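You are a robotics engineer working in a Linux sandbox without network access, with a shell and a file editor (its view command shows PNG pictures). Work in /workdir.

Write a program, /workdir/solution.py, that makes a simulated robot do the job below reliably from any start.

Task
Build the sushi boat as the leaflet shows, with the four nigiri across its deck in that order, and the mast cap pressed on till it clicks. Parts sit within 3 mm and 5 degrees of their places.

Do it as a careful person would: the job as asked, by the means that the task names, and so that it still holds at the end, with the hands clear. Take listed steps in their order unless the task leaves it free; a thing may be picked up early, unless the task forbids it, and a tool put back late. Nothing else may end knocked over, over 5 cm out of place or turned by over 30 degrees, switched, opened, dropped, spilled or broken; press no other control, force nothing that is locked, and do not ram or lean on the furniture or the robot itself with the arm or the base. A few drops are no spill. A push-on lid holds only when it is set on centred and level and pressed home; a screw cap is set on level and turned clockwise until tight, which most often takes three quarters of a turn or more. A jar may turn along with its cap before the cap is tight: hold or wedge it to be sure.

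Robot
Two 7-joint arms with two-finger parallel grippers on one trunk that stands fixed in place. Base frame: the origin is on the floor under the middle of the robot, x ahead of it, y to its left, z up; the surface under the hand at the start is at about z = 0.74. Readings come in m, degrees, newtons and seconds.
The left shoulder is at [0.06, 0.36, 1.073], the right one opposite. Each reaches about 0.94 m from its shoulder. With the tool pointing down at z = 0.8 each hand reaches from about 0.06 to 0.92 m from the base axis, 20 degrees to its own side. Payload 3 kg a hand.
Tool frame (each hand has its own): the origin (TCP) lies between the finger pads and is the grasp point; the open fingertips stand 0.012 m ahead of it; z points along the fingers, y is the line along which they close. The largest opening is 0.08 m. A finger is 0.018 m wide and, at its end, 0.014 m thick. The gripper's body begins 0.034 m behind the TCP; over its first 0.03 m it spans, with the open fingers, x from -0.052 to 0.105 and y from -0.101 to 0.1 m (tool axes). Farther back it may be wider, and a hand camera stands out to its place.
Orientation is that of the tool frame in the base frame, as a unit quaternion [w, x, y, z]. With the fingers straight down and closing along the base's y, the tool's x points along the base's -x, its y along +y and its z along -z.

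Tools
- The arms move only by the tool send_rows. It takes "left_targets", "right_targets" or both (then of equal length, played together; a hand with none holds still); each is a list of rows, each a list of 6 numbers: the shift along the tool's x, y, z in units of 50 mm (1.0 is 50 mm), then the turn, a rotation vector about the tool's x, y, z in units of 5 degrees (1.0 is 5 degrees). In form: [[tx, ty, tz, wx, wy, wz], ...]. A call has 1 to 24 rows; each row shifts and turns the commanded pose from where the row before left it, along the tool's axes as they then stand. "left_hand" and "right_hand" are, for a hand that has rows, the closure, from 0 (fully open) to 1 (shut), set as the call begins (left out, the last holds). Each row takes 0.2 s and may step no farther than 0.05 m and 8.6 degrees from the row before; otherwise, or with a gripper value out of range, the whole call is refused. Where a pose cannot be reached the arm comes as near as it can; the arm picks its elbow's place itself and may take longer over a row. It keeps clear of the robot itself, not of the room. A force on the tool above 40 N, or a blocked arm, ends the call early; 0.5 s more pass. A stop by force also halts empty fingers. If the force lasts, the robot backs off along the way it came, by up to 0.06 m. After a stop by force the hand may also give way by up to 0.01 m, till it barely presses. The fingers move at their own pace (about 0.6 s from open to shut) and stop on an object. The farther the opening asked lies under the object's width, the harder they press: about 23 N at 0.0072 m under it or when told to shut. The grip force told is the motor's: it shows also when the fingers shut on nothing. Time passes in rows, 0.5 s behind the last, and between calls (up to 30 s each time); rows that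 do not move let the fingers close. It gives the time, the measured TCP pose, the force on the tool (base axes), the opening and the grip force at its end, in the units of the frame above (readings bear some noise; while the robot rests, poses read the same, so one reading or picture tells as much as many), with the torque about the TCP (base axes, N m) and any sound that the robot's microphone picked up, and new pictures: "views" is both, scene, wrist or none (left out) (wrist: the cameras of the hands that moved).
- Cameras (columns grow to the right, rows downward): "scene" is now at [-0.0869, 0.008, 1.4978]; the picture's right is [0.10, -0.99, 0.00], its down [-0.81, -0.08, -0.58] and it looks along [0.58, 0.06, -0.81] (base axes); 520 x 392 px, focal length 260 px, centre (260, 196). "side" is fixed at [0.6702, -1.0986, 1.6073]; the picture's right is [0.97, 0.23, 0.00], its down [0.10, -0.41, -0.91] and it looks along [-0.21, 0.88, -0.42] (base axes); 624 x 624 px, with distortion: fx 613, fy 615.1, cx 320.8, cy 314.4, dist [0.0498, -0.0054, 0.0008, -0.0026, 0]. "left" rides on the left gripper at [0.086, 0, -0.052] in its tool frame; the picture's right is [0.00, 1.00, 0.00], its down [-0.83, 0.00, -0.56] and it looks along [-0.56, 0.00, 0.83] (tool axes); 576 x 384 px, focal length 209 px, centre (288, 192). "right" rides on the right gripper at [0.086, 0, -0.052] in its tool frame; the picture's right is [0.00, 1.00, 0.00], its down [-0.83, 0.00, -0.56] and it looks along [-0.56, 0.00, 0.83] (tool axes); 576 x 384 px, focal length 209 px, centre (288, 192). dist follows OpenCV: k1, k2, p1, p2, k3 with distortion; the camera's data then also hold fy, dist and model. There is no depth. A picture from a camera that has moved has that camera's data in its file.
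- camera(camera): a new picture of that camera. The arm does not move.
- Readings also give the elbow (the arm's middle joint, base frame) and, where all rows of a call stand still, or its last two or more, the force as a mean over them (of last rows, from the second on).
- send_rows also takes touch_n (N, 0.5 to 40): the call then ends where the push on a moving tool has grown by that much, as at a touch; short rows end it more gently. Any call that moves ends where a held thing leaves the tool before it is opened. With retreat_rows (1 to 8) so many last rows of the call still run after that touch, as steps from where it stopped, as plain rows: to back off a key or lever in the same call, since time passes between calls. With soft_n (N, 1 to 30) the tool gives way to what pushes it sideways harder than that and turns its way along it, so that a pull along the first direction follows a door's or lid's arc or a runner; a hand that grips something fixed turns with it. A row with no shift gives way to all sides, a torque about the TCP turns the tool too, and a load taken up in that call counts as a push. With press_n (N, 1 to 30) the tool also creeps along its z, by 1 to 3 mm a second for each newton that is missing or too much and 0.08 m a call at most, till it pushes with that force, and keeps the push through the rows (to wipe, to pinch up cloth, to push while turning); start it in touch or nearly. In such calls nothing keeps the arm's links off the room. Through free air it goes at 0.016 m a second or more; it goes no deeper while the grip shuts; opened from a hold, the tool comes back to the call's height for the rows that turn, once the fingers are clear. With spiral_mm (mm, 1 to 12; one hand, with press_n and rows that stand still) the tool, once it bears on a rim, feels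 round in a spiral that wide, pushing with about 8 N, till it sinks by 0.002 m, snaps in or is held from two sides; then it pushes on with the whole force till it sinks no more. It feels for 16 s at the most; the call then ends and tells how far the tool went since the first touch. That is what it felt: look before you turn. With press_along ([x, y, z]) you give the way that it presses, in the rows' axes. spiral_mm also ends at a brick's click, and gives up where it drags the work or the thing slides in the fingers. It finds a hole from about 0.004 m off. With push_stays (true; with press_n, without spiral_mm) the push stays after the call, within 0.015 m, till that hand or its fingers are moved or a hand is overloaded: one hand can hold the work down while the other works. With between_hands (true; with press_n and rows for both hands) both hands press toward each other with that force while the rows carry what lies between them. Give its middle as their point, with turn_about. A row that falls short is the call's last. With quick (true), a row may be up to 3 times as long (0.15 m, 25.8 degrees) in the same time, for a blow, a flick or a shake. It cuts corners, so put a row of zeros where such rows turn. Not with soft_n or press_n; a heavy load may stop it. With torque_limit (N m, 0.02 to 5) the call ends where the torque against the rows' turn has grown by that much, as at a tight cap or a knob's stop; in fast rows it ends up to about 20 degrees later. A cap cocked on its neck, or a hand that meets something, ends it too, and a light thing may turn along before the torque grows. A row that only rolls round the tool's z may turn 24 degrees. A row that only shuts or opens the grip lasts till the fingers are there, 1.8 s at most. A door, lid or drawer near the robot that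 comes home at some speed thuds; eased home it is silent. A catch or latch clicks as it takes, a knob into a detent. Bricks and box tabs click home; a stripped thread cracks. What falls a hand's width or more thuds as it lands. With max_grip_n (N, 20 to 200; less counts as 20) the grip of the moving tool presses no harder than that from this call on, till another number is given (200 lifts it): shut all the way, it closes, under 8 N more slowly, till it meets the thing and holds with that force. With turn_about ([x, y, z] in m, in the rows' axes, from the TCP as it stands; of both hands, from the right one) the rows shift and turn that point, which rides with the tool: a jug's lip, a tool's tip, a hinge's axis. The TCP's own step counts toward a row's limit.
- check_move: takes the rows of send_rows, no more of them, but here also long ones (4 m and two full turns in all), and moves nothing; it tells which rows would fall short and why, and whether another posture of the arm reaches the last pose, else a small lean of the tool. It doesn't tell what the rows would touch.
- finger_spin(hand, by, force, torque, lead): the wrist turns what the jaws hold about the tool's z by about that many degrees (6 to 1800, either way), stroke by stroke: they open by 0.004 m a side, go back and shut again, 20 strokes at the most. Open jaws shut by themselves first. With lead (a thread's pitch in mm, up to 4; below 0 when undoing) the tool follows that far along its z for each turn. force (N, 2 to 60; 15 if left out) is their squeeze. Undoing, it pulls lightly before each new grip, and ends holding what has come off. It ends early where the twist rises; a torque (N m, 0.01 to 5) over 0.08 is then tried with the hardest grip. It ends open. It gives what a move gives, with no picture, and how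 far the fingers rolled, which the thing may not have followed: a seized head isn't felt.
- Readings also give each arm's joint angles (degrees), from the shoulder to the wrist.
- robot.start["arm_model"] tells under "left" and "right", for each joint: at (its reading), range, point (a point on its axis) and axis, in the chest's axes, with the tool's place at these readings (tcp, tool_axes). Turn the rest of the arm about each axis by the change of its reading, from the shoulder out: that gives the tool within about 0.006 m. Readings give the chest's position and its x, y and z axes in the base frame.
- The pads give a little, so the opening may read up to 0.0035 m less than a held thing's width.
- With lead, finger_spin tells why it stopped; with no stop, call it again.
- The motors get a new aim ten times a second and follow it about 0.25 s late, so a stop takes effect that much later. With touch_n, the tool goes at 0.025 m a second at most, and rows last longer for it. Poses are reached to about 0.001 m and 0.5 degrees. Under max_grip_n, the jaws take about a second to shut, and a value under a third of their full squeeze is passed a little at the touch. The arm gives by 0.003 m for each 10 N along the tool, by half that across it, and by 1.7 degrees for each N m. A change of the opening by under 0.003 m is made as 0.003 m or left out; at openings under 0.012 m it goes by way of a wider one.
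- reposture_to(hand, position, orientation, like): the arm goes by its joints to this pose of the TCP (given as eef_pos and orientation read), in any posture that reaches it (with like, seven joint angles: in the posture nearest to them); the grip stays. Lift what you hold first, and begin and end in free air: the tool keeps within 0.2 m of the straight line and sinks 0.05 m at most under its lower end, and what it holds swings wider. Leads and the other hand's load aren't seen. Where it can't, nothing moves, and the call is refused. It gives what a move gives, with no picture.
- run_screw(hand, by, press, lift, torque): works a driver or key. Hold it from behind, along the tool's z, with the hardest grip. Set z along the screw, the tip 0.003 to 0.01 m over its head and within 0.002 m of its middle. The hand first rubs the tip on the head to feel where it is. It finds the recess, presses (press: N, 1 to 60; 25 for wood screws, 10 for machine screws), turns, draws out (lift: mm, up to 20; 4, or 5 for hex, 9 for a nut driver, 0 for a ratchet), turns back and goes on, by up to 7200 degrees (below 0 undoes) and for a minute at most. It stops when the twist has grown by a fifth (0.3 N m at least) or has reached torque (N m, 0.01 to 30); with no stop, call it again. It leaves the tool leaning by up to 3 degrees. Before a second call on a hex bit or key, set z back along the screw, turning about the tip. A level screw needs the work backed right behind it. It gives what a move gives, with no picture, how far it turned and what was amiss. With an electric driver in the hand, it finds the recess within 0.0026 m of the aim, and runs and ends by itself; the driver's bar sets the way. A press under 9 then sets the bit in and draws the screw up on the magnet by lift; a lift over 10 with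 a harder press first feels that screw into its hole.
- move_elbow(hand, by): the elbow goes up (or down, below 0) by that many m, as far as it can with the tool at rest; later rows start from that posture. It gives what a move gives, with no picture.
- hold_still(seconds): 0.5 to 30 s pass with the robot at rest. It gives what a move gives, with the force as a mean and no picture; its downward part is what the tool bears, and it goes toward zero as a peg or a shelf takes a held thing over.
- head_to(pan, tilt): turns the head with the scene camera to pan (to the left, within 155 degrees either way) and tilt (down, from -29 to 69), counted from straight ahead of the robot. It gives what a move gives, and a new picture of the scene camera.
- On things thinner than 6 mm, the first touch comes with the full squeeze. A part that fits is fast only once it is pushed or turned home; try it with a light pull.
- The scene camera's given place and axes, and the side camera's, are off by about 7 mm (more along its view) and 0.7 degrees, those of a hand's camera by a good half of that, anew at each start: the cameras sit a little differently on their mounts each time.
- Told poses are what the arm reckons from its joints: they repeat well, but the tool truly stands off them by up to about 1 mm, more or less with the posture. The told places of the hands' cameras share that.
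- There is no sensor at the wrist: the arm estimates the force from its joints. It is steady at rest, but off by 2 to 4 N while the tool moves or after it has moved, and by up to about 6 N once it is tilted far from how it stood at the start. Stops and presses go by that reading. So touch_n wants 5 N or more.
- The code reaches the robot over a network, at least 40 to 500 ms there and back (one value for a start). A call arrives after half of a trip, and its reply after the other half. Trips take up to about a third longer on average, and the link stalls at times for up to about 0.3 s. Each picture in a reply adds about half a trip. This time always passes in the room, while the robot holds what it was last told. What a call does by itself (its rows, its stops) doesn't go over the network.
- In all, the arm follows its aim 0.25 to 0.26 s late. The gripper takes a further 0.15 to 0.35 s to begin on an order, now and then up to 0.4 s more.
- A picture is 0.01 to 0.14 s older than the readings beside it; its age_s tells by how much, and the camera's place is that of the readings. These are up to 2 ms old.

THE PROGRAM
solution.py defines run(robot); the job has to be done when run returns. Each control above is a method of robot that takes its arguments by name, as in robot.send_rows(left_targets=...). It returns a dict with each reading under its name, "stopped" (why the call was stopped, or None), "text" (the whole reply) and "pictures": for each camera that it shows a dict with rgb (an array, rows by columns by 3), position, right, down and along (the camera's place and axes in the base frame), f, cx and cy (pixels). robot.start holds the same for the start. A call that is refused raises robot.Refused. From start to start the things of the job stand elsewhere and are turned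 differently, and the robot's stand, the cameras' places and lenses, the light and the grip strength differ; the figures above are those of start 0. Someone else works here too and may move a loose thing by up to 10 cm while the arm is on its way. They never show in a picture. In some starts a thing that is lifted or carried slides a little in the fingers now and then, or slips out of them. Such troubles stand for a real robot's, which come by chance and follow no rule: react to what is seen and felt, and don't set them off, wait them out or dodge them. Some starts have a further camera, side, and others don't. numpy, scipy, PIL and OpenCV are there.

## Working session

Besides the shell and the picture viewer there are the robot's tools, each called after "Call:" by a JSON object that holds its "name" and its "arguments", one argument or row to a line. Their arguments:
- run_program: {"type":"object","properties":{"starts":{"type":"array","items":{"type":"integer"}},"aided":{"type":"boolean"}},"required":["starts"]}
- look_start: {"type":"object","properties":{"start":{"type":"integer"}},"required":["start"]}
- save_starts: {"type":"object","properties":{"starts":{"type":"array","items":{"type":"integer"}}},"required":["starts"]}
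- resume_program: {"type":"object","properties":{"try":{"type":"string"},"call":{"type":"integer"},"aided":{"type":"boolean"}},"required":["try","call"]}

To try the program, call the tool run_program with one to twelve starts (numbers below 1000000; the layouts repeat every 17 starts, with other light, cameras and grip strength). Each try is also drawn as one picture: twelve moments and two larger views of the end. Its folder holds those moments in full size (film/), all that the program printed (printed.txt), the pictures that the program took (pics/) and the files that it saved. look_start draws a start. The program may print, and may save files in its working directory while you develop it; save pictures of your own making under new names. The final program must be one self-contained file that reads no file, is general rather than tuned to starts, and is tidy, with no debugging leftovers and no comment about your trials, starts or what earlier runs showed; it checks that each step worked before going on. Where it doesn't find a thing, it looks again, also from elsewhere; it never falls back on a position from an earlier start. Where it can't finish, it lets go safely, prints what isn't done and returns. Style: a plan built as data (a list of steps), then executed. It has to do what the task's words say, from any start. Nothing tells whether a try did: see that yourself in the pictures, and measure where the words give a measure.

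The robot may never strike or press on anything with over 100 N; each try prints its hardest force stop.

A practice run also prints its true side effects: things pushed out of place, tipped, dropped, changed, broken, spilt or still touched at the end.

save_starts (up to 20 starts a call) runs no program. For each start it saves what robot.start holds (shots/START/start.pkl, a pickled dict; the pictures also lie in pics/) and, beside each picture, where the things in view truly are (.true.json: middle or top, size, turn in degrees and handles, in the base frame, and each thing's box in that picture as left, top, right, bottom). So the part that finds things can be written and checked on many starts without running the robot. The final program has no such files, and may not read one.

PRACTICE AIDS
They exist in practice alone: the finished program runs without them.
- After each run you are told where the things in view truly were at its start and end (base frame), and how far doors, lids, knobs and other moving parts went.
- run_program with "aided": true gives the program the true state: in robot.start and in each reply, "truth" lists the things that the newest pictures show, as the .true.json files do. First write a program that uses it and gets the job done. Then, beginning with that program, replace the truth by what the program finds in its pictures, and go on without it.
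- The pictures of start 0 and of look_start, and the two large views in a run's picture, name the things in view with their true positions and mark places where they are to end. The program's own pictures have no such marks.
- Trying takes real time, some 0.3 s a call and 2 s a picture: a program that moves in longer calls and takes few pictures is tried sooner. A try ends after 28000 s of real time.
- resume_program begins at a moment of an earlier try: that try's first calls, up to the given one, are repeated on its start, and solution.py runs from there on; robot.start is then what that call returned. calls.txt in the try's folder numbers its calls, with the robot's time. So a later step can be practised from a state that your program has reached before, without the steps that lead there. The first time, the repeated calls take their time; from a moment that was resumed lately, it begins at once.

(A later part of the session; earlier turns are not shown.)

Call:
{"name": "run_program", "arguments": {
  "starts": [56,57,58,64,68,82,84],
  "aided": true
}}

```text
start 56: the program ran to its end; ended at 1440 s after 734 calls; force stops 0; side effects: none; picture: runs/038_start56/film.png
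truly, at the start (base frame, m): boat hull middle [0.624, -0.015, 0.782], turned -84.0 degrees; bamboo deck middle [0.442, -0.02, 0.754], turned -90.0 degrees; boat cabin middle [0.476, 0.426, 0.763], turned -113.0 degrees; cabin roof middle [0.627, 0.317, 0.756], turned 95.0 degrees; boat railing middle [0.413, -0.302, 0.752], turned -54.0 degrees; boat railing middle [0.371, -0.083, 0.752], turned 87.0 degrees; boat mast middle [0.575, -0.385, 0.834], turned -90.0 degrees; boat sail middle [0.66, -0.347, 0.809], turned -90.0 degrees; tuna nigiri middle [0.58, 0.253, 0.753], turned -91.0 degrees; omelette nigiri middle [0.457, 0.269, 0.765], turned -176.0 degrees; prawn nigiri middle [0.362, 0.227, 0.753], turned -10.0 degrees; mackerel nigiri middle [0.667, 0.401, 0.753], turned 179.0 degrees; mast cap middle [0.505, -0.399, 0.749], turned 41.0 degrees; sushi slate middle [0.434, 0.227, 0.746], turned -93.0 degrees
truly, at the end (base frame, m): boat hull middle [0.624, -0.015, 0.782], turned -84.0 degrees; bamboo deck middle [0.618, 0.031, 0.794], turned -84.0 degrees; boat cabin middle [0.602, 0.178, 0.815], turned 6.0 degrees; cabin roof middle [0.602, 0.178, 0.846], turned 6.0 degrees; boat railing middle [0.558, 0.024, 0.804], turned 96.0 degrees; boat railing middle [0.679, 0.038, 0.804], turned 96.0 degrees; boat mast middle [0.636, -0.128, 0.87], turned -174.0 degrees; boat sail middle [0.636, -0.128, 0.903], turned -84.0 degrees; tuna nigiri middle [0.611, 0.099, 0.805], turned 96.0 degrees; omelette nigiri middle [0.616, 0.054, 0.805], turned -84.0 degrees; prawn nigiri middle [0.621, 0.008, 0.805], turned 96.0 degrees; mackerel nigiri middle [0.626, -0.038, 0.805], turned 96.0 degrees; mast cap middle [0.636, -0.128, 0.965], turned 136.0 degrees; sushi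 slate middle [0.434, 0.227, 0.746], turned -93.0 degrees
cpu 155 s, 202 pictures

start 57: the program ran to its end; ended at 1502 s after 859 calls; force stops 0; side effects: none; picture: runs/038_start57/film.png
truly, at the start (base frame, m): boat hull middle [0.607, -0.034, 0.782], turned -93.0 degrees; bamboo deck middle [0.446, -0.011, 0.754], turned -86.0 degrees; boat cabin middle [0.687, 0.36, 0.763], turned 136.0 degrees; cabin roof middle [0.604, 0.269, 0.756], turned -74.0 degrees; boat railing middle [0.407, -0.296, 0.752], turned -105.0 degrees; boat railing middle [0.477, -0.305, 0.752], turned -78.0 degrees; boat mast middle [0.575, -0.385, 0.834], turned -90.0 degrees; boat sail middle [0.66, -0.347, 0.809], turned -90.0 degrees; tuna nigiri middle [0.395, 0.165, 0.76], turned 102.0 degrees; omelette nigiri middle [0.434, 0.371, 0.763], turned 161.0 degrees; prawn nigiri middle [0.381, 0.273, 0.753], turned 6.0 degrees; mackerel nigiri middle [0.614, 0.44, 0.753], turned 94.0 degrees; mast cap middle [0.729, -0.105, 0.749], turned -156.0 degrees; sushi slate middle [0.445, 0.248, 0.746], turned -82.0 degrees
truly, at the end (base frame, m): boat hull middle [0.607, -0.034, 0.782], turned -93.0 degrees; bamboo deck middle [0.609, 0.011, 0.794], turned -92.0 degrees; boat cabin middle [0.616, 0.16, 0.815], turned 88.0 degrees; cabin roof middle [0.615, 0.16, 0.846], turned 178.0 degrees; boat railing middle [0.548, 0.015, 0.804], turned -93.0 degrees; boat railing middle [0.671, 0.008, 0.804], turned 87.0 degrees; boat mast middle [0.602, -0.148, 0.87], turned 178.0 degrees; boat sail middle [0.602, -0.149, 0.903], turned -92.0 degrees; tuna nigiri middle [0.612, 0.081, 0.805], turned 88.0 degrees; omelette nigiri middle [0.61, 0.035, 0.805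], turned -93.0 degrees; prawn nigiri middle [0.609, -0.011, 0.805], turned 87.0 degrees; mackerel nigiri middle [0.606, -0.057, 0.805], turned -92.0 degrees; mast cap middle [0.602, -0.148, 0.965], turned -102.0 degrees; sushi slate middle [0.445, 0.248, 0.746], turned -82.0 degrees
345 moved: cabin 87 at 345.1
760 Setback: missed the omelette
1138 Setback: stopped (right hand): the held thing left the tool; the commanded pose is now the measured one
1156 moved: cap 15 at 1156.4
cpu 224 s, 254 pictures

start 58: the program ran to its end; ended at 1295 s after 765 calls; force stops 0; side effects: none; picture: runs/038_start58/film.png
truly, at the start (base frame, m): boat hull middle [0.592, 0.037, 0.782], turned -95.0 degrees; bamboo deck middle [0.394, 0.028, 0.754], turned -89.0 degrees; boat cabin middle [0.712, 0.322, 0.763], turned 161.0 degrees; cabin roof middle [0.554, 0.405, 0.756], turned -81.0 degrees; boat railing middle [0.388, -0.2, 0.752], turned 94.0 degrees; boat railing middle [0.528, -0.424, 0.752], turned -133.0 degrees; boat mast middle [0.525, -0.335, 0.834], turned -90.0 degrees; boat sail middle [0.61, -0.297, 0.809], turned -90.0 degrees; tuna nigiri middle [0.579, 0.495, 0.753], turned -65.0 degrees; omelette nigiri middle [0.395, 0.384, 0.765], turned -79.0 degrees; prawn nigiri middle [0.401, 0.464, 0.753], turned 57.0 degrees; mackerel nigiri middle [0.356, 0.234, 0.753], turned -150.0 degrees; mast cap middle [0.57, -0.225, 0.749], turned 80.0 degrees; sushi slate middle [0.412, 0.299, 0.746], turned -79.0 degrees; sushi boat leaflet middle [0.848, 0.056, 0.873], turned -92.0 degrees
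truly, at the end (base frame, m): boat hull middle [0.592, 0.037, 0.782], turned -95.0 degrees; bamboo deck middle [0.595, 0.083, 0.794], turned 85.0 degrees; boat cabin middle [0.607, 0.231, 0.815], turned -5.0 degrees; cabin roof middle [0.607, 0.231, 0.846], turned -95.0 degrees; boat railing middle [0.657, 0.078, 0.804], turned 85.0 degrees; boat railing middle [0.534, 0.089, 0.804], turned -95.0 degrees; boat mast middle [0.582, -0.076, 0.87], turned -95.0 degrees; boat sail middle [0.581, -0.077, 0.903], turned -95.0 degrees; tuna nigiri middle [0.601, 0.153, 0.805], turned -95.0 degrees; omelette nigiri middle [0.597, 0.106, 0.805], turned 85.0 degrees; prawn nigiri middle [0.593, 0.063, 0.805], turned -95.0 degrees; mackerel nigiri middle [0.59, 0.014, 0.805], turned 85.0 degrees; mast cap middle [0.582, -0.076, 0.965], turned -40.0 degrees; sushi slate middle [0.412, 0.299, 0.746], turned -79.0 degrees
662 moved: prawn 97 at 662.2
cpu 189 s, 230 pictures

start 64: the program ran to its end; ended at 1595 s after 955 calls; force stops 1, the hardest at 40 N; side effects: none; picture: runs/038_start64/film.png
truly, at the start (base frame, m): boat hull middle [0.531, 0.057, 0.782], turned -94.0 degrees; bamboo deck middle [0.351, 0.06, 0.754], turned -79.0 degrees; boat cabin middle [0.449, 0.476, 0.763], turned 77.0 degrees; cabin roof middle [0.658, 0.438, 0.756], turned -173.0 degrees; boat railing middle [0.635, -0.357, 0.752], turned 28.0 degrees; boat railing middle [0.388, -0.263, 0.752], turned 110.0 degrees; boat mast middle [0.475, -0.285, 0.834], turned -90.0 degrees; boat sail middle [0.56, -0.247, 0.809], turned -90.0 degrees; tuna nigiri middle [0.431, 0.332, 0.753], turned -43.0 degrees; omelette nigiri middle [0.283, 0.282, 0.753], turned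 -178.0 degrees; prawn nigiri middle [0.607, 0.346, 0.753], turned -40.0 degrees; mackerel nigiri middle [0.354, 0.501, 0.753], turned 17.0 degrees; mast cap middle [0.341, -0.109, 0.749], turned 92.0 degrees; sushi boat leaflet middle [0.788, 0.026, 0.873], turned -95.0 degrees; sushi slate middle [0.351, 0.321, 0.746], turned -92.0 degrees
truly, at the end (base frame, m): boat hull middle [0.531, 0.057, 0.782], turned -94.0 degrees; bamboo deck middle [0.535, 0.104, 0.794], turned 86.0 degrees; boat cabin middle [0.547, 0.251, 0.815], turned 175.0 degrees; cabin roof middle [0.546, 0.251, 0.846], turned -95.0 degrees; boat railing middle [0.596, 0.099, 0.804], turned 86.0 degrees; boat railing middle [0.474, 0.107, 0.804], turned 86.0 degrees; boat mast middle [0.522, -0.057, 0.87], turned -4.0 degrees; boat sail middle [0.523, -0.057, 0.903], turned -95.0 degrees; tuna nigiri middle [0.541, 0.172, 0.805], turned 86.0 degrees; omelette nigiri middle [0.537, 0.126, 0.805], turned -94.0 degrees; prawn nigiri middle [0.533, 0.08, 0.805], turned -94.0 degrees; mackerel nigiri middle [0.53, 0.034, 0.805], turned 85.0 degrees; mast cap middle [0.522, -0.057, 0.965], turned -10.0 degrees; sushi slate middle [0.351, 0.321, 0.746], turned -92.0 degrees
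505 Setback: stopped in row 7 (left hand): the force on the tool passed its limit at 40 N (the readings are from after the stop); the commanded pose is now the measured one
cpu 205 s, 255 pictures

start 68: the program ran to its end; ended at 2319 s after 1205 calls; force stops 8, the hardest at 53 N; side effects: none; picture: runs/038_start68/film.png
truly, at the start (base frame, m): boat hull middle [0.5, 0.017, 0.782], turned -89.0 degrees; bamboo deck middle [0.332, -0.029, 0.754], turned 92.0 degrees; boat cabin middle [0.508, 0.307, 0.763], turned -22.0 degrees; cabin roof middle [0.614, 0.463, 0.756], turned -170.0 degrees; boat railing middle [0.362, -0.233, 0.752], turned 115.0 degrees; boat railing middle [0.353, -0.342, 0.752], turned -180.0 degrees; boat mast middle [0.475, -0.335, 0.834], turned -90.0 degrees; boat sail middle [0.56, -0.297, 0.809], turned -90.0 degrees; tuna nigiri middle [0.271, 0.404, 0.753], turned -174.0 degrees; omelette nigiri middle [0.36, 0.448, 0.759], turned -171.0 degrees; prawn nigiri middle [0.584, 0.318, 0.753], turned -128.0 degrees; mackerel nigiri middle [0.528, 0.384, 0.753], turned -113.0 degrees; mast cap middle [0.613, -0.232, 0.749], turned 76.0 degrees; sushi slate middle [0.354, 0.309, 0.746], turned -90.0 degrees; sushi boat leaflet middle [0.786, 0.045, 0.873], turned -100.0 degrees
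truly, at the end (base frame, m): boat hull middle [0.5, 0.017, 0.782], turned -89.0 degrees; bamboo deck middle [0.499, 0.063, 0.794], turned -89.0 degrees; boat cabin middle [0.496, 0.211, 0.815], turned -89.0 degrees; cabin roof middle [0.496, 0.21, 0.846], turned 91.0 degrees; boat railing middle [0.561, 0.065, 0.804], turned 91.0 degrees; boat railing middle [0.438, 0.062, 0.804], turned -89.0 degrees; boat mast middle [0.502, -0.097, 0.87], turned -89.0 degrees; boat sail middle [0.503, -0.096, 0.903], turned -89.0 degrees; tuna nigiri middle [0.498, 0.132, 0.805], turned -89.0 degrees; omelette nigiri middle [0.5, 0.086, 0.805], turned 91.0 degrees; prawn nigiri middle [0.499, 0.04, 0.805], turned -89.0 degrees; mackerel nigiri middle [0.5, -0.006, 0.805], turned 91.0 degrees; mast cap middle [0.502, -0.097, 0.966], turned 10.0 degrees; sushi slate middle [0.354, 0.309, 0.746], turned -90.0 degrees
136 moved: deck 78 at 136.1
292 Setback: found no free way
319 Setback: the arm fell short
544 Setback: found no free way
578 Setback: found no free way
581 Setback: found no free way
584 Setback: found no free way
1202 Setback: the arm fell short
1227 Setback: the arm fell short
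1413 moved: cap 237 at 1413.0
1446 moved: cap 110 at 1445.7
1446 Setback: found no way to grip the cap
1482 moved: cap 22 at 1481.7
1482 Setback: found no way to grip the cap
1535 moved: cap 194 at 1534.6
1559 Setback: stopped in row 3 (left hand): the force on the tool passed its limit at 40 N (the readings are from after the stop); the commanded pose is now the measured one
1606 Setback: stopped in row 4 (left hand): the force on the tool passed its limit at 53 N (the readings are from after the stop); the commanded pose is now the measured one
1619 Setback: stopped in row 4 (left hand): the force on the tool passed its limit at 40 N (the readings are from after the stop); the commanded pose is now the measured one
1636 Setback: stopped in row 3 (left hand): the force on the tool passed its limit at 40 N (the readings are from after the stop); the commanded pose is now the measured one
1654 Setback: stopped in row 7 (left hand): the force on the tool passed its limit at 40 N (the readings are from after the stop); the commanded pose is now the measured one
1673 Setback: stopped in row 8 (left hand): the force on the tool passed its limit at 40 N (the readings are from after the stop); the commanded pose is now the measured one
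1703 moved: cap 116 at 1703.3
1734 moved: cap 53 at 1733.6
1755 Setback: stopped in row 8 (left hand): the force on the tool passed its limit at 40 N (the readings are from after the stop); the commanded pose is now the measured one
1777 moved: cap 54 at 1777.3
1854 moved: cap 24 at 1854.4
1880 moved: cap 39 at 1880.0
1958 moved: cap 42 at 1958.0
1958 Setback: found no way to grip the cap
2059 Setback: found no way to grip the cap
2142 Setback: found no way to grip the cap
2223 Setback: found no way to grip the cap
2306 Setback: found no way to grip the cap
2306 Stopped: found no way to grip the cap. Not done: build in cap, press home cap, inspect parts
cpu 489 s, 342 pictures

start 82: the program ran to its end; ended at 1586 s after 738 calls; force stops 0; side effects: none; picture: runs/038_start82/film.png
truly, at the start (base frame, m): boat hull middle [0.667, 0.007, 0.782], turned -89.0 degrees; bamboo deck middle [0.468, 0.025, 0.754], turned 98.0 degrees; boat cabin middle [0.742, 0.344, 0.763], turned -46.0 degrees; cabin roof middle [0.652, 0.448, 0.756], turned -102.0 degrees; boat railing middle [0.409, -0.261, 0.752], turned -114.0 degrees; boat railing middle [0.502, -0.382, 0.752], turned 80.0 degrees; boat mast middle [0.575, -0.335, 0.834], turned -90.0 degrees; boat sail middle [0.66, -0.297, 0.809], turned -90.0 degrees; tuna nigiri middle [0.386, 0.439, 0.753], turned -159.0 degrees; omelette nigiri middle [0.381, 0.333, 0.753], turned -150.0 degrees; prawn nigiri middle [0.538, 0.299, 0.753], turned 23.0 degrees; mackerel nigiri middle [0.462, 0.434, 0.76], turned -165.0 degrees; mast cap middle [0.494, -0.25, 0.749], turned -146.0 degrees; sushi slate middle [0.46, 0.3, 0.746], turned -90.0 degrees; sushi boat leaflet middle [0.893, -0.033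, 0.873], turned -82.0 degrees
truly, at the end (base frame, m): boat hull middle [0.667, 0.007, 0.782], turned -89.0 degrees; bamboo deck middle [0.667, 0.053, 0.794], turned -89.0 degrees; boat cabin middle [0.665, 0.2, 0.815], turned -179.0 degrees; cabin roof middle [0.666, 0.2, 0.846], turned 1.0 degrees; boat railing middle [0.605, 0.052, 0.804], turned -90.0 degrees; boat railing middle [0.728, 0.054, 0.804], turned 90.0 degrees; boat mast middle [0.668, -0.107, 0.87], turned -90.0 degrees; boat sail middle [0.669, -0.108, 0.903], turned -90.0 degrees; tuna nigiri middle [0.666, 0.121, 0.805], turned 91.0 degrees; omelette nigiri middle [0.667, 0.075, 0.805], turned 91.0 degrees; prawn nigiri middle [0.667, 0.029, 0.805], turned 91.0 degrees; mackerel nigiri middle [0.667, -0.015, 0.805], turned -89.0 degrees; mast cap middle [0.669, -0.107, 0.965], turned 131.0 degrees; sushi slate middle [0.46, 0.3, 0.746], turned -90.0 degrees
162 moved: deck 85 at 162.4
799 Setback: the omelette has slipped
cpu 151 s, 218 pictures

start 84: the program ran to its end; ended at 2363 s after 1299 calls; force stops 0; side effects: sb prawn broken; picture: runs/038_start84/film.png
truly, at the start (base frame, m): boat hull middle [0.66, 0.058, 0.782], turned -91.0 degrees; bamboo deck middle [0.507, 0.054, 0.754], turned -93.0 degrees; boat cabin middle [0.645, 0.353, 0.763], turned -103.0 degrees; cabin roof middle [0.656, 0.501, 0.756], turned 88.0 degrees; boat railing middle [0.78, -0.374, 0.752], turned -145.0 degrees; boat railing middle [0.455, -0.21, 0.752], turned 108.0 degrees; boat mast middle [0.625, -0.285, 0.834], turned -90.0 degrees; boat sail middle [0.71, -0.247, 0.809], turned -90.0 degrees; tuna nigiri middle [0.523, 0.423, 0.765], turned 35.0 degrees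; omelette nigiri middle [0.781, 0.236, 0.753], turned 4.0 degrees; prawn nigiri middle [0.433, 0.315, 0.753], turned -14.0 degrees; mackerel nigiri middle [0.732, 0.394, 0.753], turned 81.0 degrees; mast cap middle [0.55, -0.321, 0.749], turned -48.0 degrees; sushi slate middle [0.516, 0.405, 0.746], turned -91.0 degrees
truly, at the end (base frame, m): boat hull middle [0.66, 0.058, 0.782], turned -91.0 degrees; bamboo deck middle [0.66, 0.103, 0.794], turned -91.0 degrees; boat cabin middle [0.662, 0.252, 0.815], turned -1.0 degrees; cabin roof middle [0.662, 0.253, 0.846], turned 179.0 degrees; boat railing middle [0.598, 0.105, 0.804], turned -91.0 degrees; boat railing middle [0.722, 0.103, 0.804], turned 89.0 degrees; boat mast middle [0.625, -0.285, 0.834], turned -90.0 degrees; boat sail middle [0.71, -0.247, 0.809], turned -90.0 degrees; tuna nigiri middle [0.661, 0.173, 0.805], turned 89.0 degrees; omelette nigiri middle [0.66, 0.127, 0.805], turned 89.0 degrees; prawn nigiri middle [0.438, 0.347, 0.753], turned -10.0 degrees; mackerel nigiri middle [0.732, 0.394, 0.753], turned 81.0 degrees; mast cap middle [0.55, -0.321, 0.749], turned -48.0 degrees; sushi slate middle [0.516, 0.405, 0.746], turned -91.0 degrees
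219 Setback: stopped in row 2 (right hand): the held thing left the tool; the commanded pose is now the measured one
819 Setback: missed the prawn
883 Setback: missed the prawn
955 Setback: missed the prawn
1028 Setback: missed the prawn
1101 Setback: missed the prawn
1174 Setback: missed the prawn
1238 Setback: missed the prawn
1308 Setback: missed the prawn
1418 Setback: missed the prawn
1492 Setback: missed the prawn
1564 Setback: missed the prawn
1643 Setback: missed the prawn
1713 Setback: missed the prawn
1790 Setback: missed the prawn
1856 Setback: missed the prawn
1921 Setback: missed the prawn
1994 Setback: missed the prawn
2066 Setback: missed the prawn
2140 Setback: missed the prawn
2211 Setback: missed the prawn
2281 Setback: missed the prawn
2358 Setback: missed the prawn
2358 Stopped: missed the prawn. Not done: build in prawn, build in mackerel, build in mast, build in sail, build in cap, press home cap, inspect parts
cpu 179 s, 214 pictures
```

```bash
cd /workdir; grep -n -A22 "IN PLACE omelette" runs/038_start84/log.txt | head -24 | cut -c1-150; echo ---64; grep -B5 -A3 "force on the tool" runs/038_start64/log.txt | head -12 | cut -c1-150; echo; for s in 56 57 58 64 82; do sed -n '/INSPECT/,$p' runs/038_start$s/log.txt | egrep "INSPECT|NOT IN|UNDONE" | tr '\n' ' '; echo; done
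```

```text
181: 746.6 IN PLACE omelette
182- 746.6 APPROACH prawn left cost0.2 w60 open78 lean0 [-0.0 0.0 17.3] call 407
183- 762.2  #93 spot prawn 3 views ratio0.60 sup0.74 moved1 err[0.3 -1.0 -0.3] yaw-0.1 tilt0/0
184- 762.2   shows True v128 0.98 col0.126
185- 762.2 GRASP prawn
186- 771.3   shows True v129 0.99 col0.169
187- 814.7   squeezed 78.0/0.1
188- 818.9 PRINT Setback: missed the prawn
189- 818.9 RECOVER
190- 821.2 APPROACH prawn left cost1.1 w60 open72 lean10 [0.2 0.0 17.3] call 450
191- 831.8  #94 spot prawn 3 views ratio0.45 sup0.50 moved2 err[0.6 0.9 -0.0] yaw0.5 tilt0/0
192- 831.8   shows True v132 0.69 col0.105
193- 831.8 GRASP prawn
194- 839.5   shows True v133 0.62 col0.129
195- 878.7   squeezed 72.0/0.0
196- 882.9 PRINT Setback: missed the prawn
197- 882.9 RECOVER
198- 885.1 APPROACH prawn left cost1.1 w60 open72 lean10 [-0.2 0.0 17.3] call 487
199- 901.8  #95 spot prawn 3 views ratio0.47 sup0.61 moved2 err[0.2 2.1 -0.3] yaw0.6 tilt0/0
200- 901.8   shows True v136 0.68 col0.157
201- 901.8 GRASP prawn
202- 911.6   shows True v137 0.67 col0.142
203- 951.1   squeezed 72.0/0.0
--
---64
 472.5 APPROACH tuna left cost3.2 w60 open66 lean0 [-8.0 0.0 16.3] call 268
 492.9  #69 spot tuna 3 views ratio0.63 sup0.81 moved1 err[-0.2 0.1 0.9] yaw13.2 tilt90/90
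 492.9   shows True v91 0.91 col0.120
 492.9 GRASP tuna
 503.2   shows True v92 0.84 col0.042
 505.3   stop: stopped in row 7 (left hand): the force on the tool passed i heard None F [0.6 0.4 -0.2]
 505.3 PRINT Setback: stopped in row 7 (left hand): the force on the tool passed its limit at 40 N (the readings are from after the stop); the command
 505.3 RECOVER
 507.5 APPROACH tuna left cost3.2 w60 open66 lean15 [-7.7 0.0 18.4] call 284
 525.6  #70 spot tuna 3 views ratio0.73 sup0.79 moved0 err[-0.4 0.0 1.3] yaw-4.7 tilt90/90

1412.0 INSPECT call 723 1430.6 UNDONE [] 
1473.4 INSPECT call 846 1493.2 UNDONE [] 
1260.5 INSPECT call 751 1284.0 UNDONE [] 
1553.7 INSPECT call 935 1585.0 UNDONE [] 
1541.9 INSPECT call 722 1575.2 UNDONE [] 
```

```bash
cd /workdir && egrep -n "APPROACH|PRINT|REFUSED|PARK|IN PLACE|PULL|SHED|INSERT|lowered|ASKEW" runs/038_start68/log.txt | sed -E 's/ \(the readings.*//; s/reposture_to it found no way there; nothing moved//' | cut -c1-110 | awk '{k=$2$3; if (k!=p || $2!="REFUSED") print; p=k}' | sed -n '1,75p'
```

```text
15:  65.9 APPROACH deck right cost0.0 w8 open26 lean0 [100.3 0.0 26.0] call 39
21: 136.1 PRINT moved: deck 78 at 136.1
22: 136.1 APPROACH deck right cost0.1 w8 open26 lean12 [100.3 0.0 26.0] call 59
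29: 164.1 INSERT deck call 75
39: 193.4   lowered True pecks 1 at [0.1 -0.3 -1.2 0.0 0.0 0.3]
44: 204.7 IN PLACE deck
45: 204.7 APPROACH railing right cost0.9 w12 open30 lean30 [0.0 0.0 22.0] call 102
52: 236.9 INSERT railing call 120
61: 265.8   lowered True pecks 1 at [0.4 -0.4 -0.7 0.1 -0.1 0.1]
66: 276.8 IN PLACE railing
67: 276.8 APPROACH other railing right cost1.0 w12 open30 lean15 [0.0 0.0 22.0] call 148
68: 291.6 PRINT Setback: found no free way
70: 294.0 APPROACH other railing left cost3.8 w12 open30 lean0 [0.0 0.0 22.0] call 156
74: 319.4 PRINT Setback: the arm fell short
76: 321.6 APPROACH other railing left cost4.0 w12 open30 lean15 [0.0 0.0 22.0] call 171
77: 326.3 REFUSED 
78: 329.1 REFUSED 
79: 331.0 REFUSED 
86: 359.1 INSERT other railing call 196
95: 387.8   lowered True pecks 1 at [-0.1 0.2 0.3 0.2 0.1 0.1]
100: 399.0 IN PLACE other railing
101: 399.0 APPROACH cabin left cost0.0 w44 open62 lean0 [0.0 0.0 27.0] call 224
108: 429.5 INSERT cabin call 240
117: 457.2   lowered True pecks 1 at [-0.2 -0.3 0.2 -0.1 0.3 0.1]
122: 468.2 IN PLACE cabin
123: 468.2 APPROACH roof left cost1.0 w54 open66 lean0 [0.0 0.0 13.3] call 268
130: 499.7 INSERT roof call 286
139: 527.9   lowered True pecks 1 at [0.1 -0.7 -0.4 -0.0 -0.0 0.1]
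144: 538.9 IN PLACE roof
145: 538.9 APPROACH tuna left cost3.0 w27 open39 lean20 [0.0 0.0 21.0] call 314
146: 543.7 PRINT Setback: found no free way
148: 546.0 APPROACH tuna left cost3.1 w27 open39 lean20 [0.0 0.0 21.0] call 316
156: 577.9 PARK tuna
157: 577.9 PRINT Setback: found no free way
160: 580.6 PARK tuna
161: 580.6 PRINT Setback: found no free way
164: 584.2 PARK tuna
165: 584.2 PRINT Setback: found no free way
168: 587.8 PARK tuna
169: 587.8 REFUSED 
170: 587.8 REFUSED 
171: 592.8 REFUSED 
173: 605.8   lowered True pecks 1 at [0.0 -0.3 -0.4 0.3 0.1 0.2]
175: 609.5 APPROACH tuna right cost0.0 w60 open78 lean0 [-0.0 0.0 17.3] call 355
183: 648.2 INSERT tuna call 377
190: 678.9   lowered True pecks 1 at [0.6 0.2 0.4 -0.2 -0.0 -0.1]
195: 689.8 IN PLACE tuna
196: 689.8 APPROACH omelette left cost5.0 w60 open66 lean21 [0.9 0.0 21.2] call 405
199: 707.6 APPROACH omelette left cost1.2 w27 open45 lean37 [0.0 0.0 21.0] call 416
207: 740.0 PARK omelette
209: 753.3   lowered True pecks 1 at [0.3 0.3 0.3 0.0 -0.1 -0.2]
211: 757.1 APPROACH omelette right cost0.0 w60 open78 lean0 [-0.0 0.0 17.3] call 446
219: 799.4 INSERT omelette call 473
226: 828.2   lowered True pecks 1 at [0.1 -0.5 0.3 -0.0 -0.2 0.3]
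231: 839.4 IN PLACE omelette
232: 839.4 APPROACH prawn left cost1.0 w60 open72 lean0 [-0.0 0.0 17.3] call 501
240: 897.4 INSERT prawn call 538
247: 922.5   lowered True pecks 1 at [-0.1 -0.4 0.2 0.1 -0.3 -0.3]
252: 933.6 IN PLACE prawn
253: 933.6 APPROACH mackerel left cost0.0 w60 open78 lean0 [-0.0 0.0 17.3] call 564
261: 964.7 INSERT mackerel call 584
268: 992.4   lowered True pecks 1 at [-0.6 -0.3 0.4 -0.1 -0.2 0.0]
273:1003.5 IN PLACE mackerel
274:1003.5 APPROACH mast right cost0.0 w8 open26 lean0 [0.0 0.0 158.0] call 610
282:1045.1 INSERT mast call 631
292:1075.0   lowered True pecks 1 at [0.3 -0.2 -0.4 -0.1 -0.2 -0.1]
297:1086.1 IN PLACE mast
298:1086.1 APPROACH sail right cost0.0 w14 open32 lean0 [0.0 0.0 83.0] call 659
306:1121.5 INSERT sail call 678
319:1162.9   lowered True pecks 1 at [0.8 -1.5 -0.7 0.2 -0.1 -0.1]
325:1174.1 IN PLACE sail
326:1174.1 APPROACH cap right cost3.0 w18 open24 lean5 [5.5 0.0 14.0] call 709
330:1201.5 PRINT Setback: the arm fell short
332:1203.7 APPROACH cap right cost4.1 w18 open24 lean10 [6.3 0.0 15.7] call 722
336:1226.7 PRINT Setback: the arm fell short
```

```bash
cd /workdir && sed -n '326,385p' runs/038_start68/log.txt | egrep -v "RECOVER" | sed -E 's/ \(the readings.*//; s/reposture_to it found no way there; nothing moved//' | cut -c1-120; grep squeezed runs/038_start84/log.txt | head -3; grep -h squeezed runs/03[78]*/log.txt | awk '{print $3}' | tr '\n' ' '; python dev/rv.py 38_84 v129 v133 93 94
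```

```text
1174.1 APPROACH cap right cost3.0 w18 open24 lean5 [5.5 0.0 14.0] call 709
1194.6  #148 spot cap 3 views ratio1.06 sup0.28 moved1 err[0.8 0.4 -0.4] yaw-44.7 tilt85/85
1194.6   shows True v209 0.27 col0.275
1194.6 GRASP cap
1201.5 PRINT Setback: the arm fell short
1203.7 APPROACH cap right cost4.1 w18 open24 lean10 [6.3 0.0 15.7] call 722
1219.6  #149 spot cap 3 views ratio1.05 sup0.35 moved0 err[0.9 0.2 -0.4] yaw27.6 tilt85/85
1219.6   shows True v212 0.36 col0.265
1219.6 GRASP cap
1226.7 PRINT Setback: the arm fell short
1228.8 APPROACH cap right cost5.0 w18 open24 lean5 [5.5 0.0 14.0] call 732
1249.4  #150 spot cap 3 views ratio1.06 sup0.25 moved1 err[1.1 0.7 -0.8] yaw-30.1 tilt79/85
1249.4   shows True v215 0.25 col0.276
1249.4 APPROACH cap right cost4.0 w18 open30 lean4 [6.3 0.0 15.7] call 743
1267.3  #151 spot cap 3 views ratio1.04 sup0.35 moved0 err[0.9 0.7 -0.6] yaw-43.5 tilt85/85
1267.3   shows True v218 0.38 col0.260
1267.3 GRASP cap
1277.5   shows True v219 0.33 col0.228
1285.4  #152 cap  held 0.26 err[0.4 0.9 -0.8] yaw8.9 tilt85/85
1285.4   gap17.1 force31.1 in hand [0.2 0.2 -0.3 -0.0 -0.0 -0.0]
1285.4 INSERT cap call 760
1295.0  #153 cap  held 0.28 err[-0.6 -0.4 -0.1] yaw0.7 tilt0/2
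1295.0  #154 hull  0.57>0.88  [-1.6 0.1 0.2 0.1 0.0 -0.1] err[-0.4 0.6 0.3] yaw0.1 tilt0/0
1295.0  #155 sail  0.40>0.64  [0.4 -0.0 -0.2 -0.2 1.3 0.0] err[-1.1 -0.7 -0.5] yaw-0.2 tilt1/0
1300.6  #156 cap  held 0.23 err[-1.0 -0.5 -0.6] yaw0.7 tilt1/2
1300.6  #157 hull  0.86>0.84  [0.1 -0.0 0.2 0.2 0.1 0.0] err[-0.3 0.5 0.3] yaw0.1 tilt0/0
1300.6  #158 sail  0.53>0.63  [-0.3 0.1 0.0 -0.0 0.1 -0.0] err[-1.3 -0.8 -0.5] yaw-0.2 tilt1/0
1306.0  #159 cap  held 0.26 err[-1.2 -0.5 -0.3] yaw0.7 tilt1/2
1306.0  #160 hull  0.86>0.82  [0.1 -0.0 0.2 0.2 0.1 -0.0] err[-0.2 0.5 0.4] yaw0.1 tilt0/0
1306.0  #161 sail  0.58>0.60  [-0.1 0.1 0.0 -0.0 0.1 -0.0] err[-1.3 -0.8 -0.5] yaw-0.3 tilt1/0
1312.3   touch [-0.3 -0.2 15.4] F [3.1 0.1 -1.9] [3.7 1.1 0.4]
1313.1  #162 cap  held 0.25 err[-1.0 -0.0 -0.1] yaw0.4 tilt1/2
1314.6   lowered False pecks 1 at [-0.5 0.0 18.2 -0.1 -0.4 -0.3]
1317.3  #163 cap  held 0.30 err[-1.1 0.0 -0.4] yaw0.9 tilt2/2
1317.3  #164 hull  0.89>0.84  [0.0 0.2 0.1 0.1 0.0 0.1] err[-0.2 0.6 0.1] yaw0.2 tilt0/0
1317.3  #165 sail  0.57>0.61  [-0.2 -0.0 0.0 -0.0 0.1 -0.0] err[-1.3 -0.4 -0.4] yaw-0.2 tilt1/0
1320.0  #166 cap  held 0.25 err[-1.1 -0.2 -0.4] yaw0.9 tilt2/2
1320.0  #167 hull  0.85>0.85  [-0.1 -0.0 0.2 0.1 0.0 -0.1] err[-0.3 0.6 0.3] yaw0.2 tilt0/0
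1320.0  #168 sail  0.59>0.60  [0.0 -0.2 0.0 0.0 0.0 0.0] err[-1.4 -0.8 -0.4] yaw-0.2 tilt1/0
1325.5  #169 cap  held 0.23 err[-0.9 -0.8 -0.7] yaw0.6 tilt1/2
1325.5  #170 hull  0.84>0.85  [-0.0 -0.1 0.2 0.2 0.1 -0.0] err[-0.3 0.5 0.3] yaw0.1 tilt0/0
1325.5  #171 sail  0.61>0.61  [0.0 0.1 0.0 -0.0 0.0 -0.0] err[-1.4 -0.9 -0.4] yaw-0.2 tilt1/0
1329.1   touch [-0.0 0.6 15.3] F [-0.7 0.1 0.2] [-0.9 -0.3 0.6]
1329.9  #172 cap  held 0.23 err[-0.9 -0.2 -0.3] yaw0.6 tilt1/3
1331.4   lowered False pecks 1 at [-0.2 0.5 18.3 -0.1 -0.2 -0.2]
1334.1  #173 cap  held 0.31 err[-0.8 -0.3 -0.7] yaw0.9 tilt1/2
1334.1  #174 hull  0.87>0.84  [0.1 0.6 0.1 0.1 0.0 0.0] err[-0.2 1.1 0.2] yaw0.2 tilt0/0
1334.1  #175 sail  0.61>0.62  [0.1 0.0 0.0 -0.0 0.0 -0.0] err[-1.2 -0.1 -0.3] yaw-0.2 tilt1/0
1339.7  #176 cap  held 0.26 err[-1.1 -0.2 -0.5] yaw1.0 tilt2/3
1339.7  #177 hull  0.82>0.83  [0.1 -0.3 0.2 0.1 0.0 -0.0] err[-0.1 0.8 0.3] yaw0.2 tilt0/0
1339.7  #178 sail  0.59>0.60  [-0.1 -0.2 0.0 0.0 0.0 0.0] err[-1.2 -0.7 -0.3] yaw-0.2 tilt1/0
1345.1  #179 cap  held 0.26 err[-0.6 -0.4 -0.5] yaw0.9 tilt1/3
1345.1  #180 hull  0.82>0.83  [-0.0 -0.1 0.2 0.1 0.1 -0.0] err[-0.2 0.7 0.3] yaw0.1 tilt0/0
1345.1  #181 sail  0.55>0.56  [0.0 0.1 0.0 -0.0 0.0 -0.0] err[-1.3 -0.8 -0.3] yaw-0.3 tilt1/0
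1348.7   touch [-0.2 0.3 15.2] F [1.4 0.1 -0.1] [1.7 -0.5 2.3]
1349.4  #182 cap  held 0.23 err[-1.6 -0.2 -0.2] yaw0.4 tilt1/3
1350.9   lowered False pecks 1 at [-0.6 0.4 17.6 -0.0 -0.0 -0.3]
1353.7  #183 cap  held 0.30 err[-0.7 0.3 -1.0] yaw0.9 tilt1/3
 615.0   squeezed 55.8/3.7
 699.0   squeezed 57.4/3.5
 814.7   squeezed 78.0/0.1
59.2/2.4 58.2/2.6 60.0/2.5 57.6/3.1 57.9/3.4 57.9/3.2 58.9/2.6 57.9/2.9 57.9/3.5 58.2/1.7 59.1/2.9 58.5/2.2 59.7/3.4 57.8/4.1 57.7/3.9 26.2/2.5 57.5/3.4 57.7/3.8 26.8/2.5 58.8/1.7 60.0/2.1 55.2/12.7 59.0/1.7 26.8/1.8 59.6/2.2 57.8/1.8 55.9/3.0 58.0/2.0 58.9/2.2 58.9/2.4 59.8/2.6 58.6/1.6 58.6/2.4 57.6/2.3 58.8/1.9 58.4/1.8 59.4/1.9 26.5/2.1 58.8/2.0 65.9/0.0 26.5/1.6 58.8/2.5 59.6/2.7 57.8/3.6 59.7/2.1 60.0/2.5 56.7/2.6 59.1/2.6 59.2/1.1 57.6/3.0 59.2/2.5 57.5/3.6 57.0/2.8 54.7/2.7 26.5/2.4 56.4/1.5 56.8/2.4 59.2/2.3 26.6/2.7 57.7/3.6 26.2/2.0 57.7/3.7 56.3/3.3 59.8/2.2 58.7/2.2 54.2/10.8 56.0/2.9 57.9/2.9 23.2/15.2 57.9/3.2 55.8/3.7 57.4/3.5 78.0/0.1 72.0/0.0 72.0/0.0 72.0/0.1 72.0/0.0 78.0/0.1 78.0/0.0 78.0/0.1 78.0/0.1 78.0/0.1 78.0/0.1 78.0/0.2 72.0/0.1 78.0/0.1 78.2/0.0 72.2/0.1 72.0/0.1 78.0/0.0 78.0/0.1 72.0/0.0 72.0/0.0 72.0/0.1 
```

View /workdir/v/d.png

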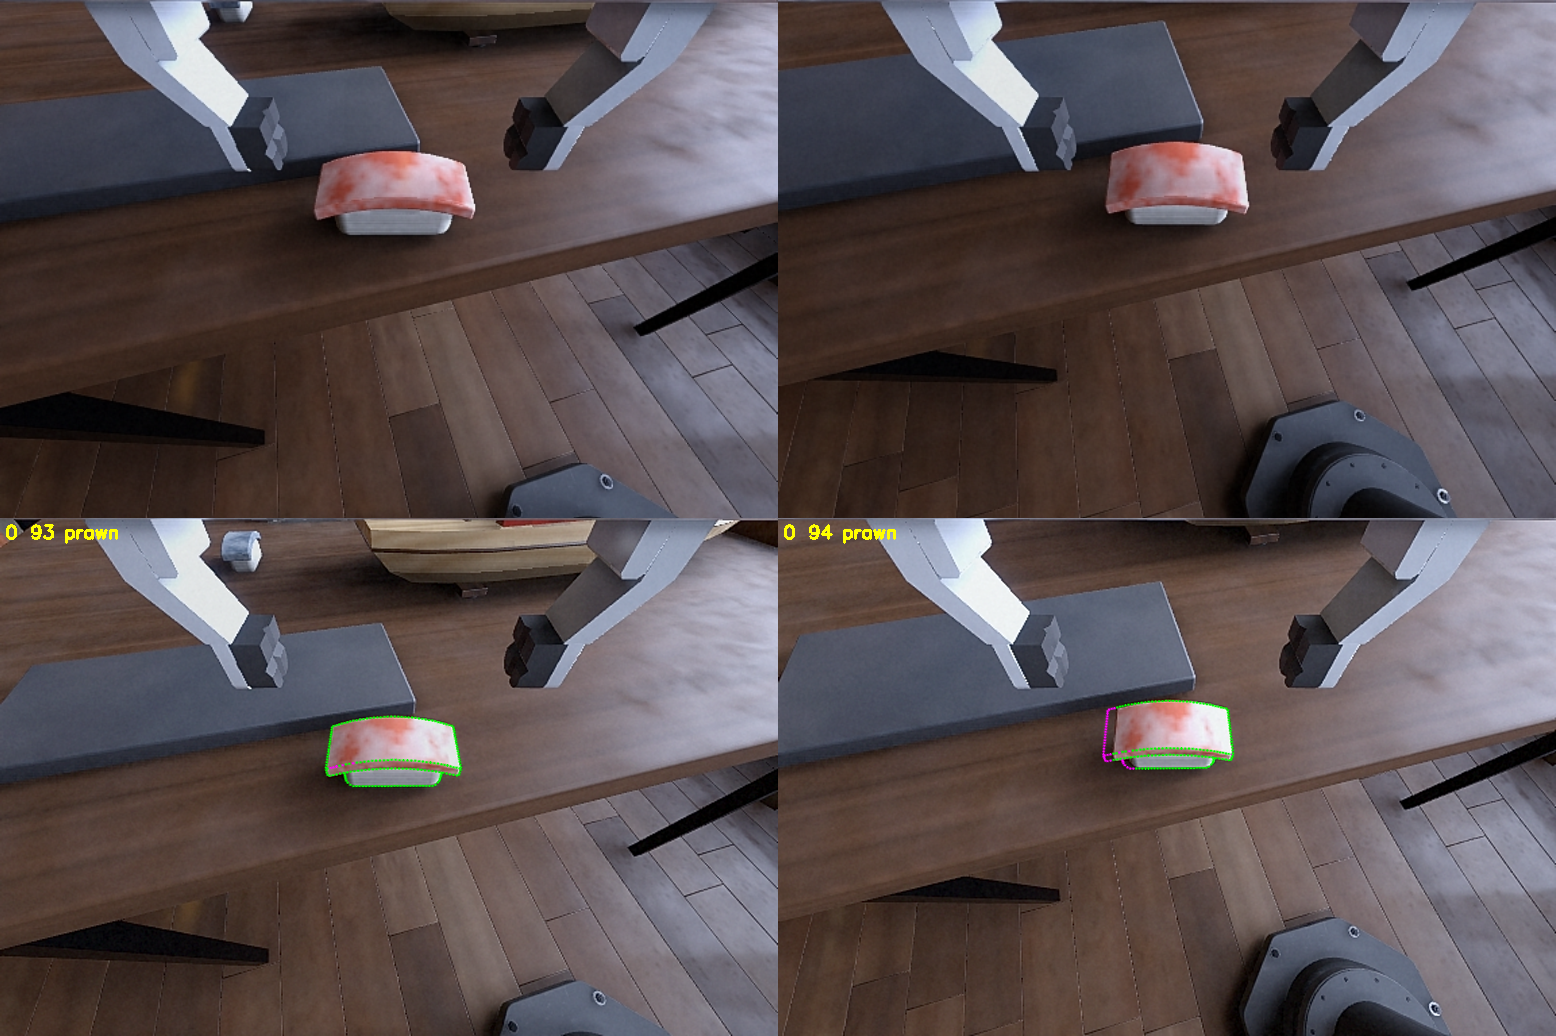

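```bash
cd /workdir && grep -l -i "finger_force" dev/*.py keep/*.py | head -20; ls runs | tr '\n' ' ' | cut -c1-900; echo; for r in runs/00[3-9]* runs/01[0-5]*; do n=$(grep -c -i "gap\|grip" $r/printed.txt 2>/dev/null); [ "$n" != 0 ] && echo -n "$r:$n "; done; echo; grep -B8 "squeezed \(55.2\|54.2\|23.2\|54.7\|55.9\|56.4\)" runs/03[78]*/log.txt | egrep "APPROACH|squeezed|GRASP|shows True v.*col.*XX" | cut -c6-130
```

```text
dev/log.py
dev/xlib.py
dev/xlib2.py
keep/dev_022.py
keep/dev_027.py
keep/dev_028.py
keep/dev_029.py
keep/dev_030.py
keep/dev_034.py
keep/dev_035.py
keep/dev_036.py
keep/dev_037.py
keep/dev_038.py
keep/dev_last.py
002_start8 003_start0 004_start0 005_start1 006_start2 007_start2 008_start2 009_start2 010_start2 011_start4 012_start0 012_start1 012_start10 012_start11 012_start12 012_start2 012_start3 012_start5 012_start6 012_start7 012_start8 012_start9 013_start13 013_start14 013_start15 013_start16 013_start17 013_start21 013_start22 013_start23 013_start25 013_start27 013_start29 013_start30 014_start7 015_start3 016_start3 017_start3 018_start3 019_start3 020_start3 021_start3 022_start3 023_start3 024_start3 025_start10 025_start4 025_start6 025_start8 026_start10 026_start4 026_start6 027_start10 027_start13 027_start5 027_start6 028_start0 028_start13 028_start5 028_start7 028_start9 029_start35 030_start36 030_start37 030_start38 030_start43 030_start45 030_start46 031_start0 032_start38 033_start38 034_start1 034_start3 035_start16 035_start3 035_start7 036_start16 036_start3 037_start51

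runs/003_start0:11 runs/004_start0:54 runs/005_start1:21 runs/006_start2:137 runs/007_start2:121 runs/008_start2:60 runs/009_start2:22 runs/010_start2:22 
037_start61/log.txt- 935.9 APPROACH omelette left cost0.1 w60 open78 lean10 [0.2 0.0 17.3] call 442
037_start61/log.txt- 951.6 GRASP omelette
037_start61/log.txt: 984.7   squeezed 55.2/12.7
037_start64/log.txt- 723.8 APPROACH tuna left cost1.6 w60 open78 lean25 [7.3 0.0 19.7] call 317
037_start64/log.txt- 739.8 GRASP tuna
037_start64/log.txt: 779.2   squeezed 55.9/3.0
038_start64/log.txt- 823.0 APPROACH omelette right cost0.0 w60 open78 lean0 [-0.0 0.0 17.3] call 478
038_start64/log.txt- 837.2 GRASP omelette
038_start64/log.txt: 881.4   squeezed 54.7/2.7
038_start64/log.txt- 977.5 APPROACH prawn left cost0.0 w60 open78 lean0 [-0.0 0.0 17.3] call 572
038_start64/log.txt- 994.1 GRASP prawn
038_start64/log.txt:1039.3   squeezed 56.4/1.5
038_start82/log.txt- 740.3 APPROACH omelette left cost1.4 w60 open72 lean20 [0.3 0.0 17.2] call 341
038_start82/log.txt- 758.5 GRASP omelette
038_start82/log.txt: 790.1   squeezed 54.2/10.8
038_start82/log.txt-1052.0 APPROACH mackerel left cost0.4 w27 open45 lean21 [0.0 0.0 21.0] call 494
038_start82/log.txt-1075.1 GRASP mackerel
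038_start82/log.txt:1088.5   squeezed 23.2/15.2
```

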